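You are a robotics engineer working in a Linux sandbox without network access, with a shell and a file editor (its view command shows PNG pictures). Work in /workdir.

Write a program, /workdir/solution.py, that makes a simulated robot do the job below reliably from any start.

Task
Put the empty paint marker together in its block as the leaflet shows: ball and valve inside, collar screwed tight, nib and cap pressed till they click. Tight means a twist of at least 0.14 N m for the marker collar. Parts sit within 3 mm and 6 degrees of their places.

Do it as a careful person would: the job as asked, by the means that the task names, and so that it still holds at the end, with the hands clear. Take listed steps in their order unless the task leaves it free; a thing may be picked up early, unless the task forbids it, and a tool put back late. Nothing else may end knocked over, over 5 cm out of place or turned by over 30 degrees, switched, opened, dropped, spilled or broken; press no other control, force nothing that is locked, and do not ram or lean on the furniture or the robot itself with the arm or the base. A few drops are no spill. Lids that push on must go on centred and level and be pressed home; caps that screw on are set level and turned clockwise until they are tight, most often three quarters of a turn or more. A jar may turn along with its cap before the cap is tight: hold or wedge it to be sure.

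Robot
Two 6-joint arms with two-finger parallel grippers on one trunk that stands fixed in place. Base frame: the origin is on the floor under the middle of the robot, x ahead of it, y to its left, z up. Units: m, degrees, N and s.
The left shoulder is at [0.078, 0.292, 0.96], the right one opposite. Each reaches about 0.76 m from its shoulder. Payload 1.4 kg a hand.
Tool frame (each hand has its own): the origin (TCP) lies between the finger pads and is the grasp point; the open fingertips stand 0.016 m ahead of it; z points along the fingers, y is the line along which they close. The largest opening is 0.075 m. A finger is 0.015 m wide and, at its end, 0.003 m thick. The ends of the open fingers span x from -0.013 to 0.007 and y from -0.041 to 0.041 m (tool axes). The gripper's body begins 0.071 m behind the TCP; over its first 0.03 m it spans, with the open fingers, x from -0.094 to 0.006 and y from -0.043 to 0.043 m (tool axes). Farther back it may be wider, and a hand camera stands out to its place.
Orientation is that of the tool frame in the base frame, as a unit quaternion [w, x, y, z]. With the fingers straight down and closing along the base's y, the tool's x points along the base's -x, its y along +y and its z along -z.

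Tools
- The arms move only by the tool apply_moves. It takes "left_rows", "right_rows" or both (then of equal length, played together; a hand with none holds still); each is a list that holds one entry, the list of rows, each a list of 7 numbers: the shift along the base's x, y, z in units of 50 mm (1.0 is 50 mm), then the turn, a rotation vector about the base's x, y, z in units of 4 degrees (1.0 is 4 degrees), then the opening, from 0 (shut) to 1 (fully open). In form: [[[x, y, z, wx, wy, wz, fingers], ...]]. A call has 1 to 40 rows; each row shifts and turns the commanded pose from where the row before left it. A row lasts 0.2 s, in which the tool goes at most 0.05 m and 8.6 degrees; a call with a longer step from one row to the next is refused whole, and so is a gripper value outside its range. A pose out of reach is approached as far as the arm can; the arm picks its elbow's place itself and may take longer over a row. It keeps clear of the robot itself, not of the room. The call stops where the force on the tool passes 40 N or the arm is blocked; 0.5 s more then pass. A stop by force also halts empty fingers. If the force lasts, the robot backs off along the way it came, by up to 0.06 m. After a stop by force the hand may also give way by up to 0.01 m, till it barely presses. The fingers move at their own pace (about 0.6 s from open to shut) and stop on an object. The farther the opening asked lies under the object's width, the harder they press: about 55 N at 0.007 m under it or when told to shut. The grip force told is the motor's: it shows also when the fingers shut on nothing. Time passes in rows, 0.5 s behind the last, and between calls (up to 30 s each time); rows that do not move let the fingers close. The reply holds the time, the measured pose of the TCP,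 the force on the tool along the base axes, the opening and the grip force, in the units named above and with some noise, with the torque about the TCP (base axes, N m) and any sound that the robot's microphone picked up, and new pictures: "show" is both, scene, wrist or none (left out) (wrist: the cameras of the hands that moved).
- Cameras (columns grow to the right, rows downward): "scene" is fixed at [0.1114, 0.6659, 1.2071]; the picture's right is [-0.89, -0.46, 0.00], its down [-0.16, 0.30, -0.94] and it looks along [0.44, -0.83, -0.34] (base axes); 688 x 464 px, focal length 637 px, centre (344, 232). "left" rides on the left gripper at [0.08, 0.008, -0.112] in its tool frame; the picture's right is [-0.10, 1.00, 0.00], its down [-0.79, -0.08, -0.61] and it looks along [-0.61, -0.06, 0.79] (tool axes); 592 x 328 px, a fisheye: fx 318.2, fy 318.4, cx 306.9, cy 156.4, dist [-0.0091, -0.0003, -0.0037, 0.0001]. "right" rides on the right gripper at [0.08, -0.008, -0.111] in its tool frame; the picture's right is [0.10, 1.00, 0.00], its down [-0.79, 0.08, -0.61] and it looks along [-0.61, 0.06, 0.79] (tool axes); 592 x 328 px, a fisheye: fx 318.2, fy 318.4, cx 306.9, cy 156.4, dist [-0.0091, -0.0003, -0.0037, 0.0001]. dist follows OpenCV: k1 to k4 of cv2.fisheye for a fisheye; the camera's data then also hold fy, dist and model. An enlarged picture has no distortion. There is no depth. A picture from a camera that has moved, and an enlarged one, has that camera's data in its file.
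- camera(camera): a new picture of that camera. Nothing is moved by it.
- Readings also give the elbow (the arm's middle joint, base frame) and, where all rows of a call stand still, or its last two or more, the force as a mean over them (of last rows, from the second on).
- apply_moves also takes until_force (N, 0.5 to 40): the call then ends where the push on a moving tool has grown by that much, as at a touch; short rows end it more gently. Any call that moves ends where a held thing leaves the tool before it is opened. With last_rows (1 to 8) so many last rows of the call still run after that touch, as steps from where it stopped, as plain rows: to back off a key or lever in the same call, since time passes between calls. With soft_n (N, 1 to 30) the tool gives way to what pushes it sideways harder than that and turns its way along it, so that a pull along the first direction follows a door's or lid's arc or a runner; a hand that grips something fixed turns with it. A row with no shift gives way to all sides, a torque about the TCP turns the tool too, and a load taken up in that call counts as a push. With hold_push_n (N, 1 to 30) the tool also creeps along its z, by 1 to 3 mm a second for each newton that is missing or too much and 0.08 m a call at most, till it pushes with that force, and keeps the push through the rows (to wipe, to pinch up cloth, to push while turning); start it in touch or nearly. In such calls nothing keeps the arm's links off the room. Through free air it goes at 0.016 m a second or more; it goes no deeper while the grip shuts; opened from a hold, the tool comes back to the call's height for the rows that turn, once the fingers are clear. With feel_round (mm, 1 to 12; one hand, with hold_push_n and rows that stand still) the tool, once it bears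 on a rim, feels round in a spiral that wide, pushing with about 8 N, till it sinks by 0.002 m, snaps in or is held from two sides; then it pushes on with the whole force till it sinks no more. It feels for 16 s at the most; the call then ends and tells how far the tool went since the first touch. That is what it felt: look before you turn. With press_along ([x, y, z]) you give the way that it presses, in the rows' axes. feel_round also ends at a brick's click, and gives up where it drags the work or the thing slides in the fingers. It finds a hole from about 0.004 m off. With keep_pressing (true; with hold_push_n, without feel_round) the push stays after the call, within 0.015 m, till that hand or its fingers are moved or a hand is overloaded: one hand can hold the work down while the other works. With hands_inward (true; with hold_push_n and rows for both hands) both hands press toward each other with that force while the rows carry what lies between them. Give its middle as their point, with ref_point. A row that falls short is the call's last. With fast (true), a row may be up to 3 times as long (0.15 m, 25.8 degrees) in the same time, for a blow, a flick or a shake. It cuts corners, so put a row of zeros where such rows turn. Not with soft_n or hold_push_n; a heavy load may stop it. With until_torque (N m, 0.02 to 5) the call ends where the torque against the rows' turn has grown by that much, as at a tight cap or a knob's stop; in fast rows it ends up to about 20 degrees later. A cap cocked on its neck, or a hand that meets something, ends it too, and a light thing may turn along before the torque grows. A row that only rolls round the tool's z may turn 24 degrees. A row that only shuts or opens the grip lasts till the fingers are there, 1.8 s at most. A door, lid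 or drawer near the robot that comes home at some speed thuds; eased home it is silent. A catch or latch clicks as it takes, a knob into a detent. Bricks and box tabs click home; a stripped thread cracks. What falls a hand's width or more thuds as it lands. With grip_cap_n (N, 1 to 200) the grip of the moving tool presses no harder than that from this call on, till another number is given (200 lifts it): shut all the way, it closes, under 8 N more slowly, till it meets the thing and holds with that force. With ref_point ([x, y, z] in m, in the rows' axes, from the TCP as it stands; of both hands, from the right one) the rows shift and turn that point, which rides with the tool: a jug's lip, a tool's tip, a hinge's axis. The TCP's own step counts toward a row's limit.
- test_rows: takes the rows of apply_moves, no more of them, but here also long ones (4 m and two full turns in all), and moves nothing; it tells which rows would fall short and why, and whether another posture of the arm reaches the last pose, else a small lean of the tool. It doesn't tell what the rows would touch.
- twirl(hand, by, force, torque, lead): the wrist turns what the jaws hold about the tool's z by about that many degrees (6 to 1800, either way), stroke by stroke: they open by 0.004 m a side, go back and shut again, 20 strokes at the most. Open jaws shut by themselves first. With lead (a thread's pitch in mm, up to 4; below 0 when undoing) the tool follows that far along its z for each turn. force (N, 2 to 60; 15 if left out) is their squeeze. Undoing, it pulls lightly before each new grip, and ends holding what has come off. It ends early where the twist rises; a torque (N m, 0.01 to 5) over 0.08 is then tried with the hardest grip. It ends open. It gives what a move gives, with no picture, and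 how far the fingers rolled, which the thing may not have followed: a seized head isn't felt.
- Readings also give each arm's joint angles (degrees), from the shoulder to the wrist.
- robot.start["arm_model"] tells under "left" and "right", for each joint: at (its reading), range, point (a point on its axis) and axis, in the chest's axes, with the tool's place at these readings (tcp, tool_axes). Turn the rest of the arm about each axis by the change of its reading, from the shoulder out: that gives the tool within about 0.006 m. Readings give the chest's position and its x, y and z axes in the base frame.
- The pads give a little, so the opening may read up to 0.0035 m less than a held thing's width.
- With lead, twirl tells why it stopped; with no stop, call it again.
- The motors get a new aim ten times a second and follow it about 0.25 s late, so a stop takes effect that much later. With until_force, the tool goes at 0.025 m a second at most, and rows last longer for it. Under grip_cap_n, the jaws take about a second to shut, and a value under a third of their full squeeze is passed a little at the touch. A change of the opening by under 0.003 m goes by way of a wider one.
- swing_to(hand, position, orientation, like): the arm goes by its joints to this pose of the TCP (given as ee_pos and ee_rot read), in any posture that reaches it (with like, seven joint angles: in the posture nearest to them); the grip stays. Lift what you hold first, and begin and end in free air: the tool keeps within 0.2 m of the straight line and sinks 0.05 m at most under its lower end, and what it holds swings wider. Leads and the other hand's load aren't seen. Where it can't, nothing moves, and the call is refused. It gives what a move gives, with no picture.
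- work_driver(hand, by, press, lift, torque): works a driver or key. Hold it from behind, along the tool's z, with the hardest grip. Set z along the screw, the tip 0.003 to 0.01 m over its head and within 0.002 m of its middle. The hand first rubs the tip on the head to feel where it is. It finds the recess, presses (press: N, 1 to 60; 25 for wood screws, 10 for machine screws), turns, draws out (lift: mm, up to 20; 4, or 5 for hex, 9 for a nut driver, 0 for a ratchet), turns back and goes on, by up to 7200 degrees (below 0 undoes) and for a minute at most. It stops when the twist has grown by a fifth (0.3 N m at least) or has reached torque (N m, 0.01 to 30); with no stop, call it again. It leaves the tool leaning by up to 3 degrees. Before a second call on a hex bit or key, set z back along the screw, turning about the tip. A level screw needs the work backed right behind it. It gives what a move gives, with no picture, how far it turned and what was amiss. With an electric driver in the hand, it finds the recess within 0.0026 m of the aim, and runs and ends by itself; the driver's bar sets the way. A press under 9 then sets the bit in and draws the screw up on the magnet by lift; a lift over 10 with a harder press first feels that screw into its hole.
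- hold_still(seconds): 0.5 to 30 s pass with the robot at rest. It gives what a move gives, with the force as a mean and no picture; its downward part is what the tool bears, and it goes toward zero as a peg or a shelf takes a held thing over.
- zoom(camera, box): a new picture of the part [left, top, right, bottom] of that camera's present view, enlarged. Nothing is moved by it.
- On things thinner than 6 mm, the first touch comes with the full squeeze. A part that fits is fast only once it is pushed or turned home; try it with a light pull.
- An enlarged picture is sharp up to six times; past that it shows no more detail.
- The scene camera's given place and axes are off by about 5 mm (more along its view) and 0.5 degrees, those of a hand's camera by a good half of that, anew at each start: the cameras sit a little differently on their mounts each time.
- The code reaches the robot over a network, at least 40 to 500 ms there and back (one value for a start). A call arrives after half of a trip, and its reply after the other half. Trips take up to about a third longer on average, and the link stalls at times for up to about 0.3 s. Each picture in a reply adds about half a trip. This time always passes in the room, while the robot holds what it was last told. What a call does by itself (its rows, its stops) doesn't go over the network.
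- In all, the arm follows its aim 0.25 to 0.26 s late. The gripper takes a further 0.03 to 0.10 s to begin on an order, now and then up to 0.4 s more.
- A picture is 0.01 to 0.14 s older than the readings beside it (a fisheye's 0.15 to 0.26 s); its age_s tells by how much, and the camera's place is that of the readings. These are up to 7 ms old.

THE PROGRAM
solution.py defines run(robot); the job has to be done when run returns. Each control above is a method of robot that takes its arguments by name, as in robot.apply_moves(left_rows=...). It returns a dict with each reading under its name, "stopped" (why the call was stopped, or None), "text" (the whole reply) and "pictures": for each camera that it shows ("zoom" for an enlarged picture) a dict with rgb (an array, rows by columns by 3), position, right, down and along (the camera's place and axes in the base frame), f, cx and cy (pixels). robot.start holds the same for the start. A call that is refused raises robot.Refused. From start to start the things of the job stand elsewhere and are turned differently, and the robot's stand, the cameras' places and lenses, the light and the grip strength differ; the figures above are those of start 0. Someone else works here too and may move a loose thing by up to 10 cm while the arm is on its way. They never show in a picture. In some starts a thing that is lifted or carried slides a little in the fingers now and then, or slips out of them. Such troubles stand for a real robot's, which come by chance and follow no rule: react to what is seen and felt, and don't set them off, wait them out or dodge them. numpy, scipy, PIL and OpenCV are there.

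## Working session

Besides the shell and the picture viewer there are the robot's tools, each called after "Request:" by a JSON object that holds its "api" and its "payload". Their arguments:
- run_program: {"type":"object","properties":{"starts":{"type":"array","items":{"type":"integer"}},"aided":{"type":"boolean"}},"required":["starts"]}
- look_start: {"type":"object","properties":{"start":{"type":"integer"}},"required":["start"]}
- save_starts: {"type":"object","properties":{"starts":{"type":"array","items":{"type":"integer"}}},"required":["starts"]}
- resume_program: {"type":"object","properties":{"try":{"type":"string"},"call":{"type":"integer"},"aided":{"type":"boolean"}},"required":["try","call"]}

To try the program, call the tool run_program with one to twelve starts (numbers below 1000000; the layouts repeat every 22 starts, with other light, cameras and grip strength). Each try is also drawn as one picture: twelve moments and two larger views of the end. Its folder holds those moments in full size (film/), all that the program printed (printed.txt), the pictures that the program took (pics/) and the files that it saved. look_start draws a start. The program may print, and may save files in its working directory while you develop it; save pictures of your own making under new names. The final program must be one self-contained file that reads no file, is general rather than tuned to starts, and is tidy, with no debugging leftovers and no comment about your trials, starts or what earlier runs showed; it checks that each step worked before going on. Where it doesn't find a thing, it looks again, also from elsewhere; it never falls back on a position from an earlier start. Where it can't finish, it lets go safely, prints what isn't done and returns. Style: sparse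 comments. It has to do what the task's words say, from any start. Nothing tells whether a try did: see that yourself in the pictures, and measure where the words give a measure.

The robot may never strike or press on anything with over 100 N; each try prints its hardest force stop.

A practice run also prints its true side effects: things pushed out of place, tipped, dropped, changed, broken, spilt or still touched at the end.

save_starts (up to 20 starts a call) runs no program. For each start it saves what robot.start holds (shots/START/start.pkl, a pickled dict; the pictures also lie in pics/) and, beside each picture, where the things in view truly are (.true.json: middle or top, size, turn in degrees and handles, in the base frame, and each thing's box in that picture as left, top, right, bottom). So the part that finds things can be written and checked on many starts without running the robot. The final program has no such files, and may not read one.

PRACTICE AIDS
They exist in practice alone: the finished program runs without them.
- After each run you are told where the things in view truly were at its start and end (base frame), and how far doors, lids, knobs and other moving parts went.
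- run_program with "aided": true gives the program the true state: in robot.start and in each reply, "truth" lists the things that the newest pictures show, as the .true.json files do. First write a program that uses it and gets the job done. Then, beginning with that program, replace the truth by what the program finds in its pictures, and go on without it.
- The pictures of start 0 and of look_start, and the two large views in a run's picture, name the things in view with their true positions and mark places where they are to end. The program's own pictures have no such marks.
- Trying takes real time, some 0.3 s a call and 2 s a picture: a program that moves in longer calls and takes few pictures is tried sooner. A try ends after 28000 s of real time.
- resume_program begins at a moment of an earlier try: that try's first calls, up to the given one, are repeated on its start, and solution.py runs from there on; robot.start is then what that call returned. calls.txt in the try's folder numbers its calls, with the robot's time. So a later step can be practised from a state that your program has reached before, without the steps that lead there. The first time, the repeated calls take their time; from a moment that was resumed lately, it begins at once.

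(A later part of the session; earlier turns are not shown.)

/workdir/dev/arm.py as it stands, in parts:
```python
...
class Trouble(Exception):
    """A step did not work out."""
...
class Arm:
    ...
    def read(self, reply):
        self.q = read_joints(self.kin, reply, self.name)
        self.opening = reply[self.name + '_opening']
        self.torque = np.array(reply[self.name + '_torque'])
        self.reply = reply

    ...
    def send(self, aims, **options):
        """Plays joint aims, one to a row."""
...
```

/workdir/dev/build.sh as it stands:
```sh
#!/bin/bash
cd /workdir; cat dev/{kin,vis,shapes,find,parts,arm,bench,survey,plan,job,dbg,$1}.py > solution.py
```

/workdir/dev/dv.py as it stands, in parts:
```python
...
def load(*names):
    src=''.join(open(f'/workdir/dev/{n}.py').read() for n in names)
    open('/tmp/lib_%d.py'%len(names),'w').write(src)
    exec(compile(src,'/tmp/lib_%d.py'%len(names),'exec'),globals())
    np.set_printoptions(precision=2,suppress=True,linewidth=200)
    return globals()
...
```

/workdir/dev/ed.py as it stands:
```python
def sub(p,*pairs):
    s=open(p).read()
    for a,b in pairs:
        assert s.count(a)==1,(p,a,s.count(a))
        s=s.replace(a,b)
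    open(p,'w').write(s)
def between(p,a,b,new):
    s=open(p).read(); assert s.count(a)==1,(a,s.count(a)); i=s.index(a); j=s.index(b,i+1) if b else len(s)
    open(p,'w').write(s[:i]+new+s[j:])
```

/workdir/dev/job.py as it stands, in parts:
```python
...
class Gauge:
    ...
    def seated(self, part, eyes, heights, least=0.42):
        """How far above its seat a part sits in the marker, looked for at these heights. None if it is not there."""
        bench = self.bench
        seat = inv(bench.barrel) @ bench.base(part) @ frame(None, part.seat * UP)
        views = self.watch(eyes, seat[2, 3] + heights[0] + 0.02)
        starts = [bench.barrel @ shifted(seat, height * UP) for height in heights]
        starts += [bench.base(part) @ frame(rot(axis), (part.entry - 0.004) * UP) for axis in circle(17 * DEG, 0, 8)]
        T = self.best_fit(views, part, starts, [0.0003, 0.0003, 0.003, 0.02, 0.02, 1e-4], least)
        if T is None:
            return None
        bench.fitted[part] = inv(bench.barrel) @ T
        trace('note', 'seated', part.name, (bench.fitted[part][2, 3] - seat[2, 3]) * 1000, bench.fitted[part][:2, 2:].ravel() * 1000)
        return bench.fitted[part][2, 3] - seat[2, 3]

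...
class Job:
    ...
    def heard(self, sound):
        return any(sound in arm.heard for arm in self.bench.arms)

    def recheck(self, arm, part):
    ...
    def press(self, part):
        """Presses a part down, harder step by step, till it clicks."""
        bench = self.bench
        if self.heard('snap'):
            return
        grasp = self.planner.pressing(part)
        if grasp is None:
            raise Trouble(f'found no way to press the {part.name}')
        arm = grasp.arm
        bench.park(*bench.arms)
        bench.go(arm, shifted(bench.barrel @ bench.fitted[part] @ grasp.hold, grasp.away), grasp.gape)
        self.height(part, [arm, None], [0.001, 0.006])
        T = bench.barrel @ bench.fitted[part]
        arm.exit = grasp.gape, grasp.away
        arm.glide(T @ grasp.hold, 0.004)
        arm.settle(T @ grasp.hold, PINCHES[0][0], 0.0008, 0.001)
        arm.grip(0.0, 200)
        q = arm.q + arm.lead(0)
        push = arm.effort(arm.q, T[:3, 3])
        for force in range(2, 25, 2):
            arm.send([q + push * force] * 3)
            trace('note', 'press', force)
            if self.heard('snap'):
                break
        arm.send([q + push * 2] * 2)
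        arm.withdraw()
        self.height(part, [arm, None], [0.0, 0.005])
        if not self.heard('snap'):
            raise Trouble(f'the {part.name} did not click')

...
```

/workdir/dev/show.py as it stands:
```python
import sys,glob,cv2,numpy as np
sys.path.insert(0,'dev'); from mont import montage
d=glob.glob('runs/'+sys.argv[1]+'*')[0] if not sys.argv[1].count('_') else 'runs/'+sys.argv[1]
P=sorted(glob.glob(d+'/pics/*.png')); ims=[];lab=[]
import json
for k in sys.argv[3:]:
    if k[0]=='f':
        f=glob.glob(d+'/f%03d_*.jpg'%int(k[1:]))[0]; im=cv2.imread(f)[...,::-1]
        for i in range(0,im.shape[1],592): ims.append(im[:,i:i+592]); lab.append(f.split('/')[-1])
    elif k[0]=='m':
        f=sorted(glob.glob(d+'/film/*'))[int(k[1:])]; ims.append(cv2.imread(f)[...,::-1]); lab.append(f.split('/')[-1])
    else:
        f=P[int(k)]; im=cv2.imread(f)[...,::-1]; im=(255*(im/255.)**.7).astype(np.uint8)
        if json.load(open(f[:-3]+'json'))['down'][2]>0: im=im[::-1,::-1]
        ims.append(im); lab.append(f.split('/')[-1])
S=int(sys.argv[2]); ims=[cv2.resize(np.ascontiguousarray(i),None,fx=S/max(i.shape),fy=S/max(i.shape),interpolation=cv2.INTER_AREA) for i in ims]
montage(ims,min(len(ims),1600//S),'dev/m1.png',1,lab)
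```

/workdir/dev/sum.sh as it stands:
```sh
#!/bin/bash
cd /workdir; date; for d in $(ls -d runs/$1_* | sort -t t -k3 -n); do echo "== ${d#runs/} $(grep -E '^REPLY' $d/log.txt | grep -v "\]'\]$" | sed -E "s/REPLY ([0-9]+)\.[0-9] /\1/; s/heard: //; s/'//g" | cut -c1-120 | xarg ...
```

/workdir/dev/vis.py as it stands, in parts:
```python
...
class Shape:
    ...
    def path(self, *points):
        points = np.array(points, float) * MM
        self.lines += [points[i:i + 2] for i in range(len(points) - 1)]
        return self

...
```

Request:
{"api": "run_program", "payload": {"starts": [144,145,146,147,148,149,150,151,152,153,159,163]}}

```text
start 144: the program ran to its end; ended at 894 s after 544 calls; force stops 0; side effects: none; picture: runs/053_start144/film.png
truly, at the start (base frame, m): mixing ball middle [0.503, 0.025, 0.763], turned -13.0 degrees; marker valve middle [0.443, 0.045, 0.757], turned 122.0 degrees; marker collar middle [0.348, 0.009, 0.753], turned 58.0 degrees; felt nib middle [0.325, -0.01, 0.745], turned 110.0 degrees; jumbo marker cap middle [0.414, -0.142, 0.782], turned -153.0 degrees; empty marker barrel middle [0.424, -0.085, 0.81], turned -135.0 degrees; marker filling board middle [0.424, -0.085, 0.767], turned -135.0 degrees; paint marker leaflet middle [0.628, -0.257, 0.873], turned -133.0 degrees
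truly, at the end (base frame, m): marker valve middle [0.424, -0.085, 0.857], turned 104.0 degrees; marker collar middle [0.424, -0.084, 0.871], turned -133.0 degrees; felt nib middle [0.424, -0.084, 0.895], turned -132.0 degrees; jumbo marker cap middle [0.424, -0.084, 0.893], turned -164.0 degrees; paint marker leaflet middle [0.628, -0.257, 0.873], turned -133.0 degrees; empty marker barrel middle [0.424, -0.084, 0.81], turned -136.0 degrees; marker filling board middle [0.424, -0.084, 0.767], turned -135.0 degrees

start 145: the program ran to its end; ended at 1111 s after 680 calls; force stops 0; side effects: none; picture: runs/053_start145/film.png
truly, at the start (base frame, m): mixing ball middle [0.404, 0.17, 0.763], turned 9.0 degrees; marker valve middle [0.511, -0.023, 0.775], turned -43.0 degrees; marker collar middle [0.529, 0.148, 0.753], turned 140.0 degrees; felt nib middle [0.304, 0.037, 0.757], turned -117.0 degrees; jumbo marker cap middle [0.56, 0.011, 0.782], turned -158.0 degrees; empty marker barrel middle [0.438, 0.071, 0.81], turned -45.0 degrees; marker filling board middle [0.438, 0.071, 0.767], turned -45.0 degrees; paint marker leaflet middle [0.58, 0.296, 0.873], turned -51.0 degrees
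truly, at the end (base frame, m): mixing ball middle [0.437, 0.075, 0.766], turned -14.0 degrees; marker valve middle [0.438, 0.071, 0.857], turned -91.0 degrees; marker collar middle [0.438, 0.071, 0.871], turned 157.0 degrees; felt nib middle [0.438, 0.071, 0.895], turned -22.0 degrees; jumbo marker cap middle [0.438, 0.071, 0.893], turned -146.0 degrees; paint marker leaflet middle [0.58, 0.296, 0.873], turned -51.0 degrees; empty marker barrel middle [0.438, 0.071, 0.81], turned -38.0 degrees; marker filling board middle [0.439, 0.071, 0.767], turned -45.0 degrees

start 146: the program ran to its end; ended at 1040 s after 593 calls; force stops 0; side effects: none; picture: runs/053_start146/film.png
truly, at the start (base frame, m): mixing ball middle [0.48, 0.033, 0.763], turned 110.0 degrees; marker valve middle [0.457, 0.097, 0.775], turned -41.0 degrees; marker collar middle [0.604, -0.093, 0.78], turned -16.0 degrees; felt nib middle [0.461, -0.044, 0.757], turned -79.0 degrees; jumbo marker cap middle [0.494, 0.199, 0.764], turned -18.0 degrees; empty marker barrel middle [0.509, 0.071, 0.81], turned -45.0 degrees; marker filling board middle [0.509, 0.071, 0.767], turned -45.0 degrees
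truly, at the end (base frame, m): marker valve middle [0.509, 0.072, 0.857], turned -42.0 degrees; marker collar middle [0.509, 0.072, 0.871], turned -2.0 degrees; felt nib middle [0.509, 0.072, 0.895], turned -2.0 degrees; jumbo marker cap middle [0.509, 0.072, 0.893], turned -36.0 degrees; empty marker barrel middle [0.509, 0.072, 0.81], turned -42.0 degrees; marker filling board middle [0.509, 0.072, 0.767], turned -45.0 degrees; paint marker leaflet middle [0.752, 0.236, 0.873], turned -41.0 degrees

start 147: the program ran to its end; ended at 940 s after 600 calls; force stops 0; side effects: none; picture: runs/053_start147/film.png
truly, at the start (base frame, m): mixing ball middle [0.547, 0.092, 0.763], turned -6.0 degrees; marker valve middle [0.579, 0.135, 0.775], turned -46.0 degrees; marker collar middle [0.459, -0.088, 0.753], turned 89.0 degrees; felt nib middle [0.465, 0.001, 0.757], turned -19.0 degrees; jumbo marker cap middle [0.524, -0.301, 0.753], turned -173.0 degrees; empty marker barrel middle [0.56, -0.06, 0.81], turned -90.0 degrees; marker filling board middle [0.56, -0.06, 0.767], turned -90.0 degrees
truly, at the end (base frame, m): marker valve middle [0.557, -0.056, 0.857], turned -62.0 degrees; marker collar middle [0.557, -0.055, 0.871], turned 18.0 degrees; felt nib middle [0.557, -0.055, 0.895], turned 18.0 degrees; jumbo marker cap middle [0.557, -0.055, 0.893], turned -45.0 degrees; empty marker barrel middle [0.557, -0.055, 0.81], turned -91.0 degrees

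start 148: the program ran to its end; ended at 816 s after 528 calls; force stops 0; side effects: none; picture: runs/053_start148/film.png
truly, at the start (base frame, m): marker valve middle [0.475, 0.222, 0.748], turned -167.0 degrees; marker collar middle [0.456, -0.051, 0.78], turned -29.0 degrees; felt nib middle [0.482, 0.044, 0.775], turned -90.0 degrees; jumbo marker cap middle [0.506, -0.236, 0.754], turned -11.0 degrees; empty marker barrel middle [0.51, -0.01, 0.81], turned -90.0 degrees; marker filling board middle [0.51, -0.01, 0.767], turned -90.0 degrees
truly, at the end (base frame, m): marker valve middle [0.509, -0.009, 0.857], turned 103.0 degrees; marker collar middle [0.509, -0.009, 0.871], turned -29.0 degrees; felt nib middle [0.509, -0.009, 0.895], turned -29.0 degrees; jumbo marker cap middle [0.509, -0.009, 0.893], turned 136.0 degrees; empty marker barrel middle [0.509, -0.009, 0.81], turned -91.0 degrees

start 149: the program ran to its end; ended at 964 s after 599 calls; force stops 0; side effects: none; picture: runs/053_start149/film.png
truly, at the start (base frame, m): mixing ball middle [0.463, -0.151, 0.763], turned -123.0 degrees; marker valve middle [0.466, 0.036, 0.775], turned 27.0 degrees; marker collar middle [0.458, -0.094, 0.78], turned -164.0 degrees; felt nib middle [0.5, -0.002, 0.775], turned 168.0 degrees; jumbo marker cap middle [0.54, -0.128, 0.782], turned -92.0 degrees; empty marker barrel middle [0.51, 0.04, 0.81], turned -90.0 degrees; marker filling board middle [0.51, 0.04, 0.767], turned -90.0 degrees
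truly, at the end (base frame, m): marker valve middle [0.507, 0.038, 0.857], turned 0.0 degrees; marker collar middle [0.507, 0.038, 0.871], turned -149.0 degrees; felt nib middle [0.507, 0.038, 0.895], turned 31.0 degrees; jumbo marker cap middle [0.507, 0.038, 0.893], turned -80.0 degrees; empty marker barrel middle [0.507, 0.038, 0.81], turned -90.0 degrees

start 150: the program ran to its end; ended at 1054 s after 541 calls; force stops 0; side effects: none; picture: runs/053_start150/film.png
truly, at the start (base frame, m): mixing ball middle [0.481, 0.088, 0.763], turned -103.0 degrees; marker valve middle [0.53, -0.023, 0.775], turned 133.0 degrees; marker collar middle [0.458, 0.164, 0.762], turned -120.0 degrees; felt nib middle [0.442, -0.078, 0.757], turned -100.0 degrees; jumbo marker cap middle [0.452, -0.012, 0.782], turned -15.0 degrees; empty marker barrel middle [0.438, 0.071, 0.81], turned -45.0 degrees; marker filling board middle [0.438, 0.071, 0.767], turned -45.0 degrees
truly, at the end (base frame, m): marker valve middle [0.439, 0.071, 0.857], turned 123.0 degrees; marker collar middle [0.438, 0.07, 0.871], turned -133.0 degrees; felt nib middle [0.438, 0.07, 0.895], turned -132.0 degrees; jumbo marker cap middle [0.438, 0.07, 0.893], turned -25.0 degrees; paint marker leaflet middle [0.616, 0.279, 0.873], turned -41.0 degrees; empty marker barrel middle [0.438, 0.07, 0.81], turned -47.0 degrees; marker filling board middle [0.438, 0.07, 0.767], turned -45.0 degrees

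start 151: the program ran to its end; ended at 1098 s after 718 calls; force stops 0; side effects: none; picture: runs/053_start151/film.png
truly, at the start (base frame, m): mixing ball middle [0.565, 0.225, 0.763], turned 59.0 degrees; marker valve middle [0.434, 0.211, 0.757], turned 126.0 degrees; marker collar middle [0.564, 0.018, 0.78], turned 152.0 degrees; felt nib middle [0.513, 0.096, 0.775], turned -123.0 degrees; jumbo marker cap middle [0.487, 0.211, 0.782], turned 154.0 degrees; empty marker barrel middle [0.51, 0.04, 0.81], turned -90.0 degrees; marker filling board middle [0.51, 0.04, 0.767], turned -90.0 degrees
truly, at the end (base frame, m): marker valve middle [0.509, 0.04, 0.857], turned -118.0 degrees; marker collar middle [0.509, 0.04, 0.871], turned 107.0 degrees; jumbo marker cap middle [0.509, 0.04, 0.893], turned 144.0 degrees; empty marker barrel middle [0.509, 0.04, 0.81], turned -88.0 degrees
the valve is no longer where it was
the left hand does not get to its place

start 152: the program ran to its end; ended at 969 s after 602 calls; force stops 0; side effects: none; picture: runs/053_start152/film.png
truly, at the start (base frame, m): mixing ball middle [0.459, 0.171, 0.763], turned 44.0 degrees; marker valve middle [0.513, -0.043, 0.757], turned 60.0 degrees; marker collar middle [0.595, -0.105, 0.78], turned 40.0 degrees; felt nib middle [0.363, 0.049, 0.757], turned -135.0 degrees; jumbo marker cap middle [0.526, 0.214, 0.754], turned -50.0 degrees; empty marker barrel middle [0.509, 0.071, 0.81], turned -45.0 degrees; marker filling board middle [0.509, 0.071, 0.767], turned -45.0 degrees; paint marker leaflet middle [0.617, 0.31, 0.873], turned -49.0 degrees
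truly, at the end (base frame, m): marker valve middle [0.509, 0.07, 0.857], turned 77.0 degrees; marker collar middle [0.508, 0.07, 0.871], turned 71.0 degrees; felt nib middle [0.508, 0.07, 0.895], turned -109.0 degrees; jumbo marker cap middle [0.508, 0.07, 0.893], turned -170.0 degrees; paint marker leaflet middle [0.617, 0.31, 0.873], turned -49.0 degrees; empty marker barrel middle [0.508, 0.07, 0.81], turned -43.0 degrees; marker filling board middle [0.509, 0.07, 0.767], turned -45.0 degrees

start 153: the program ran to its end; ended at 1168 s after 685 calls; force stops 0; side effects: none; picture: runs/053_start153/film.png
truly, at the start (base frame, m): mixing ball middle [0.419, 0.172, 0.763], turned 164.0 degrees; marker valve middle [0.513, -0.071, 0.775], turned -15.0 degrees; marker collar middle [0.628, 0.017, 0.753], turned 135.0 degrees; felt nib middle [0.436, -0.091, 0.757], turned 59.0 degrees; jumbo marker cap middle [0.422, -0.057, 0.753], turned 139.0 degrees; empty marker barrel middle [0.438, 0.071, 0.81], turned -45.0 degrees; marker filling board middle [0.438, 0.071, 0.767], turned -45.0 degrees; paint marker leaflet middle [0.634, 0.17, 0.873], turned -41.0 degrees
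truly, at the end (base frame, m): marker valve middle [0.439, 0.07, 0.857], turned -8.0 degrees; marker collar middle [0.438, 0.07, 0.871], turned 77.0 degrees; felt nib middle [0.438, 0.07, 0.895], turned 77.0 degrees; jumbo marker cap middle [0.438, 0.07, 0.893], turned -149.0 degrees; empty marker barrel middle [0.438, 0.07, 0.81], turned -41.0 degrees; paint marker leaflet middle [0.634, 0.17, 0.873], turned -41.0 degrees; marker filling board middle [0.438, 0.07, 0.767], turned -45.0 degrees

start 159: the program ran to its end; ended at 1029 s after 624 calls; force stops 0; side effects: none; picture: runs/053_start159/film.png
truly, at the start (base frame, m): mixing ball middle [0.366, -0.187, 0.763], turned -40.0 degrees; marker valve middle [0.34, -0.057, 0.757], turned -34.0 degrees; marker collar middle [0.496, -0.177, 0.753], turned 29.0 degrees; felt nib middle [0.407, 0.024, 0.745], turned -135.0 degrees; jumbo marker cap middle [0.623, -0.032, 0.753], turned -138.0 degrees; empty marker barrel middle [0.424, -0.085, 0.81], turned -135.0 degrees; marker filling board middle [0.424, -0.085, 0.767], turned -135.0 degrees; paint marker leaflet middle [0.664, -0.201, 0.873], turned -130.0 degrees
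truly, at the end (base frame, m): mixing ball middle [0.428, -0.083, 0.766], turned -52.0 degrees; marker valve middle [0.425, -0.085, 0.857], turned -15.0 degrees; marker collar middle [0.425, -0.085, 0.871], turned 109.0 degrees; felt nib middle [0.425, -0.085, 0.895], turned 110.0 degrees; jumbo marker cap middle [0.425, -0.085, 0.893], turned 19.0 degrees; empty marker barrel middle [0.425, -0.085, 0.81], turned -132.0 degrees; paint marker leaflet middle [0.664, -0.201, 0.873], turned -130.0 degrees; marker filling board middle [0.425, -0.085, 0.767], turned -135.0 degrees

start 163: the program ran to its end; ended at 1137 s after 574 calls; force stops 0; side effects: none; picture: runs/053_start163/film.png
truly, at the start (base frame, m): mixing ball middle [0.575, -0.012, 0.763], turned -111.0 degrees; marker valve middle [0.485, -0.148, 0.748], turned -161.0 degrees; marker collar middle [0.426, 0.084, 0.753], turned -126.0 degrees; felt nib middle [0.355, -0.02, 0.757], turned 90.0 degrees; jumbo marker cap middle [0.231, -0.113, 0.754], turned 40.0 degrees; empty marker barrel middle [0.424, -0.085, 0.81], turned -135.0 degrees; marker filling board middle [0.424, -0.085, 0.767], turned -135.0 degrees; paint marker leaflet middle [0.572, -0.354, 0.873], turned -132.0 degrees
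truly, at the end (base frame, m): marker valve middle [0.425, -0.084, 0.857], turned 42.0 degrees; marker collar middle [0.425, -0.084, 0.871], turned 40.0 degrees; felt nib middle [0.425, -0.084, 0.895], turned 41.0 degrees; jumbo marker cap middle [0.425, -0.084, 0.893], turned 11.0 degrees; paint marker leaflet middle [0.572, -0.354, 0.873], turned -132.0 degrees; empty marker barrel middle [0.425, -0.084, 0.81], turned -136.0 degrees; marker filling board middle [0.425, -0.084, 0.767], turned -135.0 degrees
```

```bash
cd /workdir && dev/sum.sh 053
```

```text
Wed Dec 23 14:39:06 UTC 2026
== 053_start144 161[thud] 759[snap] 883[snap] DONE True
== 053_start145 153[thud] 969[snap] 1099[snap] DONE True
== 053_start146 186[thud] 892[snap] 1027[snap] DONE True
== 053_start147 162[thud] 799[snap] 928[snap] DONE True
== 053_start148 149[thud] 680[snap] 681[pop] 682[snap] 804[snap] DONE True
== 053_start149 160[thud] 814[snap] 952[snap] DONE True
== 053_start150 204[thud] 889[snap] 1040[snap] DONE True
== 053_start151 153[thud] 938[snap] 1086[snap] DONE True
  1 TROUBLE the valve is no longer where it was [attempt, g, install, put_in, fetch, pick, recheck]
  1 TROUBLE the left hand does not get to its place [attempt, g, install, put_in, fetch, pick, settle]
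== 053_start152 174[thud] 743[snap] 957[snap] DONE True
== 053_start153 183[thud] 976[snap] 1156[snap] DONE True
== 053_start159 148[thud] 792[snap] 1018[snap] DONE True
== 053_start163 205[thud] 891[snap] 1124[snap] DONE True
```

```bash
cd /workdir; grep -n -B22 -A14 "pop" runs/053_start148/log.txt | cut -c1-150; echo; grep -l "pop" runs/0[45]*/log.txt
```

```text
178-watch [-0.22 -0.12 -0.    1.28 -2.49  0.  ] [0.87 0.46 0.73 0.76 0.73 0.73] [True, True, True]
179-fit 31 nib [-0.    0.01 -0.11  0.19 -0.23  0.14] [0.7  0.73 0.94] [82. 83. 56.]
180-aimed [-0.2   0.06  1.71]
181-swing 0 [-0.96  0.29 -5.31]
182-dip [-0.96  0.29 -5.31]
183-lower [ -0.22  -0.23 -10.48]
184-reg None [0.] [0.] [0. 0. 0. 0. 0. 0.]
185-watch [ 0.05  0.22  0.    3.29 -1.47  0.  ] [0.   0.57 0.73 0.78 0.76 0.71] [True, True, True]
186-fit 32 nib [ 0.16  0.16  1.22 -0.08  0.16 -0.  ] [0.62 0.79 0.76] [98. 85. 54.]
187-seated nib 1.218669410202447 [-1.37 -0.17  2.89  0.16]
188-CHECKPOINT 3pre1 413
189-reg right [0.9] [162.] [ 1.23  0.53  1.95  4.87 -9.36 -1.65]
190-reg None [0.] [0.] [0. 0. 0. 0. 0. 0.]
191-watch [-0.32  0.11  0.    5.44  3.44  0.  ] [0.46 0.74 0.6  0.51] [True, True]
192-fit 33 nib [ 0.23  0.06 -0.02 -0.66 -0.18 -0.  ] [0.82 0.9 ] [83. 54.]
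193-seated nib 0.9802457206549292 [-11.63  -0.06  -3.18   0.23]
194-press 2
195-press 4
196-press 6
197-press 8
198-REPLY 680.9 ['heard: snap']
199-press 10
200:REPLY 681.9 ['heard: pop']
201-REPLY 682.6 ['heard: snap']
202-reg right [0.86] [174.] [-0.99 -0.55 -3.12 -8.06 11.72 -0.2 ]
203-reg None [0.] [0.] [0. 0. 0. 0. 0. 0.]
204-watch [-0.4   0.24 -0.    3.63  2.68  0.  ] [0.7  0.74 0.62 0.53] [True, True]
205-fit 34 nib [ 0.03  0.02 -0.2  -0.41 -0.22  0.  ] [0.79 0.86] [77. 51.]
206-seated nib -0.20000050550014747 [-7.24 -0.02 -3.88  0.03]
207-#### cap cpu 85
208-CHECKPOINT 4ins1 437
209-track [-0.07  0.07  0.    0.   -0.   -0.09] (0.8774000968307157, 0.7921457265567322)
210-review cap 0.8793837299199101
211-inspect cap 3 [array([ 1.79,  0.87, -0.01]), array([1.5 , 0.5 , 0.06])]
212-cost 2.006133728812996
213-pick cap right [-0.82 -0.   -0.57  0.04] (0.027599999954174913, 0.04359999995417491, array([-0.  , -0.02,  0.06]))
214-fit 35 recheck [ 0.06 -0.28  0.38  0.06 -0.01  0.04] 0.8602447316599904 0

runs/053_start148/log.txt
```

```bash
cd /workdir && grep -n -B9 -A12 "^TROUBLE" runs/053_start151/log.txt | cut -c1-190
```

```text
32-review cap 0.8710697360480483
33-review nib 0.8166743792210835
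34-review valve 0.7959436450280246
35-review collar 0.6732543050829314
36-inspect valve 2 [array([1.59, 0.84, 1.  ])]
37-cost 0.9946966481712282
38-pick valve left [-0.5   0.   -0.87  0.03] (0.019173687067287812, 0.03517368706728781, array([-0.02,  0.  ,  0.06]))
39-fit 5 recheck [-0.11  0.08  0.08 -0.49 -0.13 -0.  ] 0.8261612027509926 0
40-fit 6 recheck [ 6.65 -2.27  0.02  0.07  0.07  0.  ] 0.16003282209425693 0
41:TROUBLE the valve is no longer where it was ['attempt', 'g', 'install', 'put_in', 'fetch', 'pick', 'recheck']
42-CHECKPOINT 1ins2 122
43-track [ 0.06  0.03  0.    0.   -0.    0.07] (0.8786370221124273, 0.7045452816785408)
44-review cap 0.869868019972249
45-review nib 0.814941502917718
46-review valve 0.12801721384159398
47-reg left [0.91] [203.] [ 0.42 -1.66  0.64 -5.33 -4.13 -2.41]
48-detected [('cap', np.float64(1.88), array([492.96, 199.52, 785.86]), 1), ('collar', np.float64(1.73), array([565.42,   4.68, 784.28]), 1), ('nib', np.float64(1.64), array([516.27,  83.82,
49-barrel 0.7862722011677317
50-reg left [0.75] [85.] [-0.2  -1.6  -0.75 -7.99  4.07 -0.75]
51-inspect valve 3 [array([1.15, 0.61, 0.14]), array([0.73, 0.21, 0.26])]
52-cost 3.5224677958999253
53-pick valve left [ 0.57  0.   -0.82  0.03] (0.01919999989039085, 0.035199999890390854, array([-0.02,  0.02,  0.06]))
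54-fit 7 recheck [-0.29 -0.19  0.06  0.08  0.09 -0.15] 0.8330764593694514 0
55-fit 8 recheck [ 0.4  -0.49  0.17 -0.38 -0.43  0.06] 0.836878630738555 0
56-settled 23 [  3.69  -0.83   0.6    5.     7.1  -18.52]
57:TROUBLE the left hand does not get to its place ['attempt', 'g', 'install', 'put_in', 'fetch', 'pick', 'settle']
58-CHECKPOINT 1ins3 209
59-track [ 0.09 -0.01  0.   -0.   -0.    0.18] (0.8900807805328836, 0.6730250866097639)
60-review cap 0.8647171361193815
61-review collar 0.7608418280163904
62-review nib 0.8091819162394268
63-review valve 0.8159645807474865
64-reg left [0.86] [128.] [ 0.43  1.55 -0.42  4.81 -0.14  5.41]
65-inspect valve 3 [array([1.09, 0.6 , 0.14]), array([0.74, 0.23, 0.08])]
66-cost 4.502906180294037
67-pick valve left [ 0.77 -0.   -0.64  0.03] (0.019199999877681225, 0.03519999987768123, array([-0.01,  0.01,  0.06]))
68-fit 9 recheck [-0.04 -0.07  0.15 -0.01 -0.01 -0.08] 0.849913720464126 0
69-fit 10 recheck [ 0.25 -0.88 -0.25  0.01  0.01 -0.11] 0.838233008738436 0
```

```bash
cd /workdir && rm -f dev/m1.png; python dev/show.py 053_start151 400 f5 f6 f7 f8 f9 f10 m4 m5; python - <<'E'
import pickle,numpy as np
np.set_printoptions(precision=2,suppress=True,linewidth=200)
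for d,a,b in (('053_start151',178,208),('053_start148',420,434)):
    calls=[l.split() for l in open(f'/workdir/runs/{d}/calls.txt') if l[0].isdigit()]
    S=dict(zip([i for i,c in enumerate(calls) if c[-1]=='apply_moves'],pickle.load(open(f'/workdir/runs/{d}/sent.pkl','rb'))))
    last=None
    for i in range(a,b):
        if i in S:
            n,q,aim,tq,J=S[i]
            if last is not None: print(i,calls[i][1],n[0],np.degrees(q),np.degrees(aim-q),J[:3]@(q-last)*1000)
            last=q
E
```

```text
180 290.8 l [ -5.17  22.7  155.67 -36.7   58.38 -36.11] [ 0.13  0.56 -0.36 -1.4  -0.17 -0.61] [ 0.74 -0.54  0.15]
181 292.3 l [ -4.68  22.6  155.96 -37.3   59.3  -36.  ] [ 0.56  0.14 -0.5  -0.64  0.71 -0.23] [ 0.18 -0.15 -0.05]
182 293.7 l [ -4.78  22.73 156.   -37.58  59.09 -36.1 ] [ 0.14  0.58 -0.24 -1.71  0.06 -0.15] [ 0.24  0.03 -0.01]
183 295.1 l [ -5.08  22.84 156.02 -37.69  58.79 -36.1 ] [ 0.35  0.65 -0.22 -1.78  0.17 -0.19] [-0.03  0.83 -0.09]
184 296.5 l [ -4.82  22.79 156.08 -37.81  59.11 -36.09] [ 0.73  0.27 -0.26 -1.14  1.08 -0.01] [ 0.08 -0.54  0.01]
185 297.9 l [ -5.01  22.92 156.14 -38.07  58.8  -36.09] [ 0.23  0.71 -0.26 -1.62  0.19 -0.18] [-0.03  0.15 -0.04]
186 299.3 l [ -4.88  22.82 156.3  -38.31  59.02 -36.12] [ 0.74  0.41 -0.37 -0.99  1.19  0.03] [-0.07 -0.08  0.27]
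187 300.8 l [ -5.33  23.3  156.59 -39.4   58.22 -36.09] [ 0.49  0.55 -0.49 -0.92  0.72 -0.03] [-0.22  0.2  -0.31]
188 302.2 l [ -5.01  23.13 156.62 -39.39  58.89 -35.6 ] [ 0.65  0.53 -0.24 -1.31  0.96 -0.29] [ 0.16 -0.14  0.14]
189 303.6 l [ -4.78  23.   156.67 -39.31  59.3  -35.61] [ 0.69  0.48 -0.25 -1.27  1.08 -0.14] [-0.1  -0.09 -0.01]
190 305.0 l [ -5.3   22.8  155.51 -36.6   58.29 -36.41] [ 0.56  0.55 -0.51 -0.82  0.73 -0.15] [0.39 0.46 0.14]
191 306.4 l [ -5.14  22.79 155.61 -36.8   58.6  -36.38] [ 0.81  0.37 -0.36 -1.13  1.22 -0.05] [ 0.03 -0.05 -0.08]
192 307.9 l [ -4.97  22.78 155.88 -37.3   58.89 -36.41] [ 0.72  0.36 -0.52 -0.82  1.07 -0.  ] [-0.22 -0.08 -0.04]
193 309.3 l [ -4.79  22.73 155.95 -37.58  59.29 -35.8 ] [ 0.71  0.4  -0.33 -1.11  1.03 -0.37] [ 0.33 -0.16  0.19]
194 310.7 l [ -5.28  23.   155.99 -37.81  58.39 -36.23] [ 0.53  0.69 -0.29 -1.64  0.67 -0.08] [-0.3   0.37 -0.15]
195 312.1 l [ -5.02  23.   156.1  -38.1   58.81 -36.18] [ 0.7   0.36 -0.37 -1.06  1.04 -0.08] [ 0.11 -0.26 -0.15]
196 313.6 l [ -4.98  23.   156.12 -38.19  58.91 -36.11] [ 0.73  0.36 -0.28 -1.21  1.09 -0.1 ] [0.14 0.05 0.01]
197 315.0 l [ -4.99  22.98 156.16 -38.21  58.88 -36.11] [ 0.75  0.39 -0.29 -1.25  1.15 -0.02] [-0.12 -0.07  0.09]
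198 316.4 l [ -4.99  22.98 156.16 -38.21  58.88 -36.11] [ 0.8   0.37 -0.26 -1.29  1.25 -0.03] [0. 0. 0.]
199 317.9 l [ -4.98  22.91 156.18 -38.2   58.91 -36.11] [ 0.79  0.43 -0.28 -1.31  1.22 -0.02] [0.01 0.05 0.2 ]
200 319.3 l [ -4.89  22.92 156.23 -38.38  59.19 -35.69] [ 0.81  0.36 -0.3  -1.12  1.16 -0.33] [ 0.09  0.06 -0.08]
201 320.7 l [ -4.85  22.88 156.26 -38.42  59.22 -35.8 ] [ 0.79  0.4  -0.29 -1.19  1.19 -0.15] [ 0.05 -0.1   0.15]
202 322.1 l [ -5.13  23.11 156.4  -38.9   58.72 -35.9 ] [ 0.32  0.76 -0.39 -1.42  0.27 -0.3 ] [-0.18  0.16 -0.15]
203 323.5 l [ -4.84  23.1  156.8  -39.8   59.21 -35.8 ] [ 0.62  0.38 -0.66 -0.39  0.9  -0.13] [ 0.02 -0.25  0.25]
204 324.3 l [ -4.92  23.09 156.8  -39.71  59.12 -35.82] [ 0.13  0.38 -0.25 -0.41  0.26 -0.  ] [-0.17  0.22 -0.01]
205 325.4 l [ -5.    23.08 156.8  -39.7   59.11 -35.79] [ 0.2   0.39 -0.25 -0.42  0.27 -0.03] [-0.    0.33  0.02]
206 328.8 l [-10.13   0.22 157.08 -15.3   56.04 -40.59] [ 0.28  0.7   0.1  -0.58  0.26  0.2 ] [-28.1   14.89  59.01]
421 671.9 r [ 30.79  48.4   52.6   55.1   76.48 -23.72] [ 0.01 -0.17 -0.21 -0.07 -0.21  0.01] [-0.02 -0.97  0.17]
422 672.8 r [ 30.69  48.    52.72  55.02  76.49 -23.49] [ 0.08  0.2  -0.36  0.19 -0.03 -0.24] [ 0.49 -0.61  2.91]
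423 673.8 r [ 30.64  48.04  52.63  55.11  76.   -23.82] [ 0.03 -0.23 -0.15  0.02  0.46  0.31] [-0.39  0.64  0.19]
424 674.9 r [ 30.69  48.03  52.63  55.11  76.09 -23.81] [-0.02 -0.22 -0.15  0.02  0.38  0.31] [-0.06  0.16  0.08]
425 676.1 r [ 30.68  48.08  52.69  55.2   76.01 -23.88] [-0.01  0.5   0.15  0.75  0.27  0.07] [-0.62 -0.24 -0.81]
426 677.2 r [ 30.68  48.11  52.7   55.29  76.01 -23.87] [-0.01  1.2   0.59  1.39  0.49  0.06] [-0.35 -0.24 -0.44]
427 678.4 r [ 30.7   48.19  52.68  55.38  76.11 -23.81] [-0.03  1.85  1.07  2.04  0.6  -0.01] [-0.29 -0.19 -0.71]
428 679.8 r [ 30.79  48.25  52.83  55.01  76.38 -23.82] [-0.12  2.52  1.36  3.14  0.55 -0.01] [ 0.7   0.48 -1.13]
429 680.9 r [ 30.75  48.3   52.87  54.96  76.39 -23.81] [-0.08  3.2   1.78  3.92  0.75 -0.02] [ 0.27 -0.37 -0.56]
430 681.9 r [ 30.81  48.09  52.8   54.9   76.3  -23.82] [-0.14  0.49  0.04  1.05 -0.02  0.  ] [0.11 1.06 2.38]
431 682.6 r [ 30.88  48.07  52.77  54.89  76.31 -23.81] [-0.09 -0.17 -0.21  0.13 -0.03 -0.01] [-0.2   0.67  0.35]
432 683.8 r [ 30.83  48.08  52.69  54.9   76.2  -23.8 ] [-0.04 -0.18 -0.13  0.11  0.08 -0.03] [ 0.31 -0.03  0.34]
433 686.2 r [ 30.79  48.92  43.48  62.55  76.2  -23.89] [ 0.02  0.41 -0.47  0.46 -0.03  0.08] [-1.29 -1.25 34.06]
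```

View /workdir/dev/m1.png

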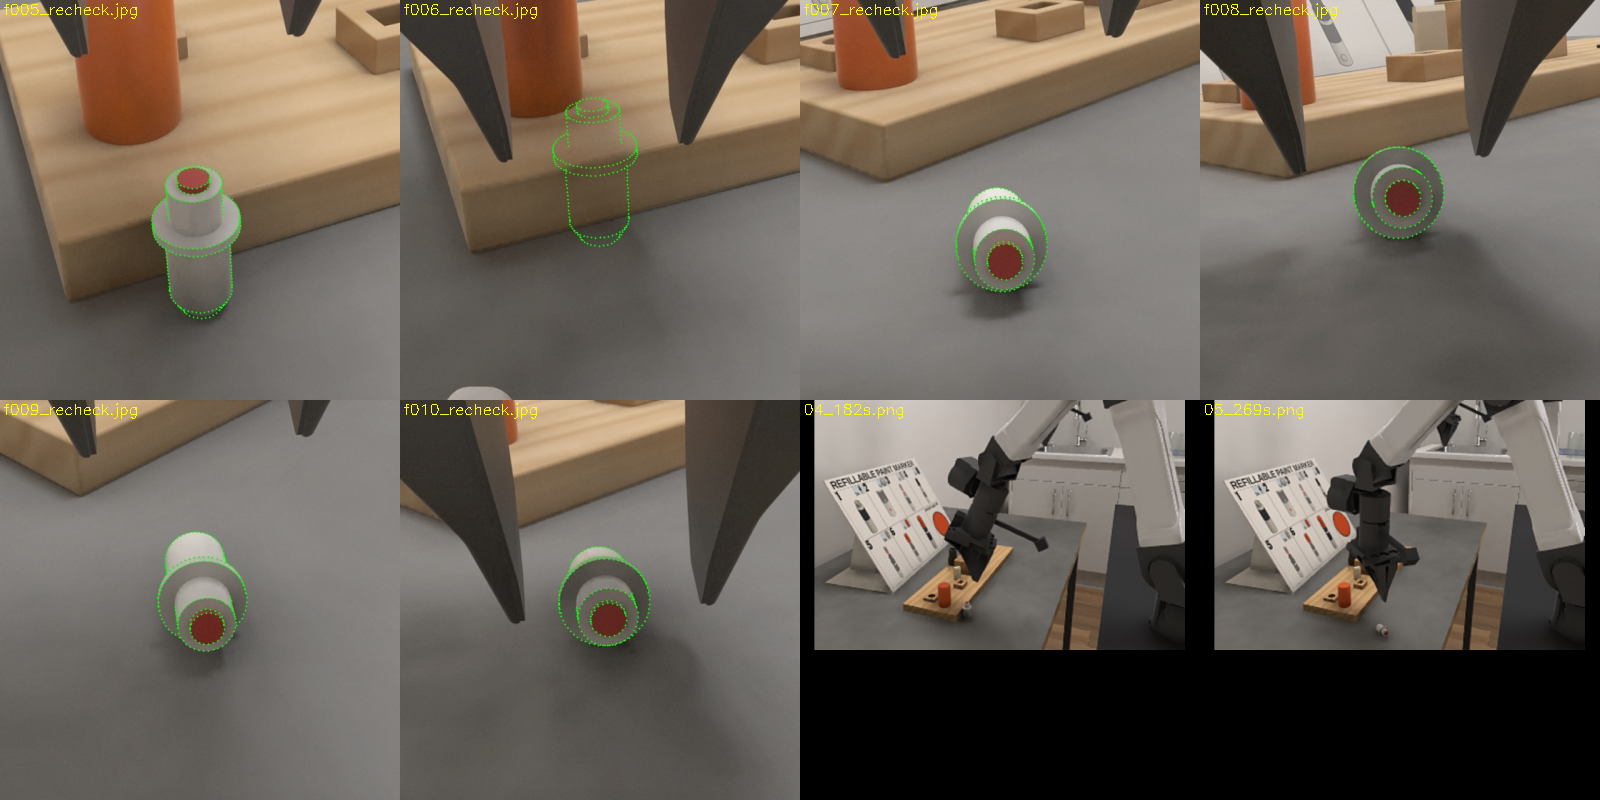

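```bash
cd /workdir && cat > dev/presses.py <<'E'
import pickle,numpy as np,glob,re,sys
np.set_printoptions(precision=1,suppress=True,linewidth=200)
for d in sorted(sum([glob.glob(f'/workdir/runs/{r}_*') for r in sys.argv[1:]],[])):
    calls=[l.split() for l in open(f'{d}/calls.txt') if l[0].isdigit()]
    S=dict(zip([i for i,c in enumerate(calls) if c[-1]=='apply_moves'],pickle.load(open(f'{d}/sent.pkl','rb'))))
    log=open(d+'/log.txt').read(); out=[]
    for m in re.finditer(r"REPLY ([\d.]+) \['heard: snap'\]\npress (\d+)\n(?:.*\n)*?seated (\w+) (\S+)",log):
        i=min(S,key=lambda i:abs(float(calls[i][1])-float(m[1]))); n=int(m[2])//2; J=S[i][4]
        out.append(f"{m[3]} {m[2]:>2}N go {J[:3]@(S[i][1]-S[i-n][1])*1000} rot {np.linalg.norm(J[3:]@(S[i][1]-S[i-n][1]))*57.3:.1f} back {J[:3]@(S[i+2][1]-S[i][1])*1000} h {float(m[4]):.1f}")
    print(d.split('start')[1],' | '.join(out))
E
python dev/presses.py 049 053
```

```text
30008 nib  4N go [-1.3  0.4 -2. ] rot 0.4 back [0.  0.3 0.8] h -0.0 | cap 12N go [-1.6  0.6 -4.5] rot 0.7 back [ 1.6 -0.7  3.1] h 0.1
30009 nib  6N go [-1.2  0.8 -2.3] rot 0.5 back [ 0.5 -0.6  0.8] h 0.3 | cap 14N go [-1.   1.5 -5.3] rot 0.7 back [ 1.3 -0.7  3.1] h 0.1
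30010 nib  4N go [-1.6 -0.4 -2. ] rot 0.6 back [ 0.9 -0.7  0.8] h 0.0 | cap 14N go [-3.1 -1.1 -5.7] rot 1.1 back [3.4 0.4 4.2] h 0.5
30011 nib  8N go [-0.1  0.8 -2.4] rot 0.3 back [ 1.1 -0.1  0.9] h 0.4 | cap 14N go [-0.5  0.4 -2.8] rot 0.3 back [ 0.3 -1.4  1.5] h -0.4
30012 nib  6N go [-1.9  0.7 -2.2] rot 0.6 back [ 1.2 -1.1  1. ] h 0.7 | cap 12N go [-1.8  1.9 -4.6] rot 0.7 back [ 1.6 -2.1  2.4] h 0.1
30013 nib  6N go [-0.6 -0.4 -1.9] rot 0.2 back [-0.1  1.1  0.6] h -0.2 | cap 16N go [-0.5  0.1 -3.2] rot 0.4 back [0.5 0.1 1.5] h -0.2
30014 nib  6N go [-0.6  0.2 -1.8] rot 0.2 back [0.5 0.6 0.6] h 0.0 | cap 16N go [-0.8 -0.1 -4.3] rot 0.4 back [1.3 0.3 3.1] h 0.1
30015 nib  4N go [-0.2 -0.  -2.1] rot 0.3 back [0.3 0.7 0.9] h 0.1 | cap 14N go [-2.8 -0.5 -4.1] rot 1.0 back [3.1 1.6 3. ] h 0.2
30016 nib  6N go [-0.2  0.4 -1.4] rot 0.3 back [ 0.3 -0.4  0.3] h -0.1 | cap 14N go [-0.5  0.9 -2.1] rot 0.4 back [ 0.6 -1.3  1.2] h -0.1
30017 nib  8N go [-0.7 -0.1 -2.9] rot 0.3 back [0.3 0.3 1.4] h -0.1 | cap 14N go [-0.8 -0.2 -4.1] rot 0.4 back [0.4 0.6 2.7] h -0.1
30022 nib  2N go [-0.4  0.  -1.7] rot 0.0 back [ 0.  -0.1  0.4] h -0.0 | cap 14N go [-1.7  0.1 -4.1] rot 0.5 back [1.5 0.2 2.8] h -0.3
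30029 nib  8N go [-0.6  0.1 -2.8] rot 0.4 back [-0.1 -0.4  1.6] h -0.1 | cap 16N go [-0.8  0.1 -4.7] rot 0.4 back [0.4 0.  3.2] h -0.1
144 nib  6N go [-0.6 -0.3 -1.8] rot 0.3 back [0.3 0.6 0.6] h -0.2 | cap 12N go [-0.5 -0.6 -2.7] rot 0.2 back [0.7 0.5 1.4] h -0.0
145 nib  8N go [-1.  -1.  -2.7] rot 0.3 back [ 0.2 -0.2  1.6] h -0.2 | cap 16N go [-0.8  0.  -4.3] rot 0.5 back [ 0.7 -0.2  3.1] h -0.3
146 nib  6N go [-2.1  1.2 -7. ] rot 1.3 back [0.6 0.2 1. ] h -0.2 | cap 14N go [-1.4 -0.4 -4.2] rot 0.5 back [ 1.7 -1.   5.4] h -0.0
147 nib  6N go [-1.  -0.5 -3.3] rot 0.5 back [ 0.8 -0.5  1.6] h 0.2 | cap 12N go [-1.9 -0.4 -5.9] rot 0.9 back [ 0.  -0.6  4.1] h -0.0
148 nib 10N go [-0.3 -0.6 -3.6] rot 0.5 back [-0.1  1.7  2.7] h -0.2 | cap 14N go [-1.  -0.5 -4.5] rot 0.6 back [ 1.6 -0.4  3.2] h 0.0
149 nib  6N go [-0.6  1.2 -2.8] rot 0.4 back [ 0.7 -0.2  1.3] h -0.4 | cap 12N go [-1.8  0.2 -4. ] rot 0.6 back [1.3 0.2 2.7] h -0.3
150 nib  2N go [-0.5 -0.1 -1.4] rot 0.1 back [0.3 0.1 0.1] h -0.1 | cap 16N go [-0.8 -0.1 -4.4] rot 0.5 back [ 0.1 -0.6  3.1] h -0.0
151 nib  6N go [-1.4 -0.5 -2.3] rot 0.4 back [1.3 0.5 1.4] h 0.2 | cap 14N go [-1.9 -0.7 -4.9] rot 0.7 back [ 1.1 -0.3  3.2] h 0.1
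152 nib  6N go [-0.9  0.3 -2.9] rot 0.4 back [0.6 0.8 1.2] h -0.2 | cap 14N go [-0.4  0.1 -4.4] rot 0.5 back [1.1 0.7 3.3] h -0.2
153 nib  6N go [-0.1  0.3 -2.4] rot 0.2 back [0.3 0.1 1.3] h 0.1 | cap 12N go [-0.8 -0.8 -4. ] rot 0.3 back [0.9 1.  2.7] h 0.2
159 nib  8N go [-0.5 -0.2 -2.2] rot 0.2 back [0.1 0.8 0.6] h -0.4 | cap 14N go [-0.6 -0.9 -2.2] rot 0.4 back [ 1.3 -0.2  0.8] h -0.5
163 nib  8N go [-0.4 -0.9 -3.1] rot 0.4 back [0.9 0.3 1.8] h -0.1 | cap 16N go [-1.2 -0.4 -5.2] rot 0.7 back [ 1.3 -0.7  3. ] h 0.1
```

```bash
cd /workdir && python - <<'E'
import sys; sys.path.insert(0,'/workdir/dev')
from ed import sub
sub('/workdir/dev/job.py',
('''        return any(sound in arm.heard for arm in self.bench.arms)
''','''        """How often a sound was heard since the last part was picked up."""
        return sum(arm.heard.count(sound) for arm in self.bench.arms)

    def clicked(self):
        return self.heard('snap') > self.heard('pop')
'''),
('''        bench = self.bench
        if self.heard('snap'):
            return
''','''        bench, pops = self.bench, self.heard('pop')
        if self.clicked():
            return
'''),
('''            if self.heard('snap'):
                break
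        arm.send([q + push * 2] * 2)
''','''            if self.clicked():
                break
'''),
('''        if not self.heard('snap'):
            raise Trouble(f'the {part.name} did not click')''','''        # A part that has clicked before and stays silent under the full push is home too.
        if not (self.clicked() or self.heard('snap') and self.heard('pop') == pops):
            raise Trouble(f'the {part.name} did not click home')'''))
E
dev/build.sh e15; grep -h "^fit .* ball" runs/053*/log.txt | sed -E 's/.*\] (\[[0-9. ]+\] \[[0-9. ]+\])$/\1/' | sort | head -4
```

```text
[0.74] [28.]
[0.75] [28.]
[0.79] [28.]
[0.79] [28.]
```

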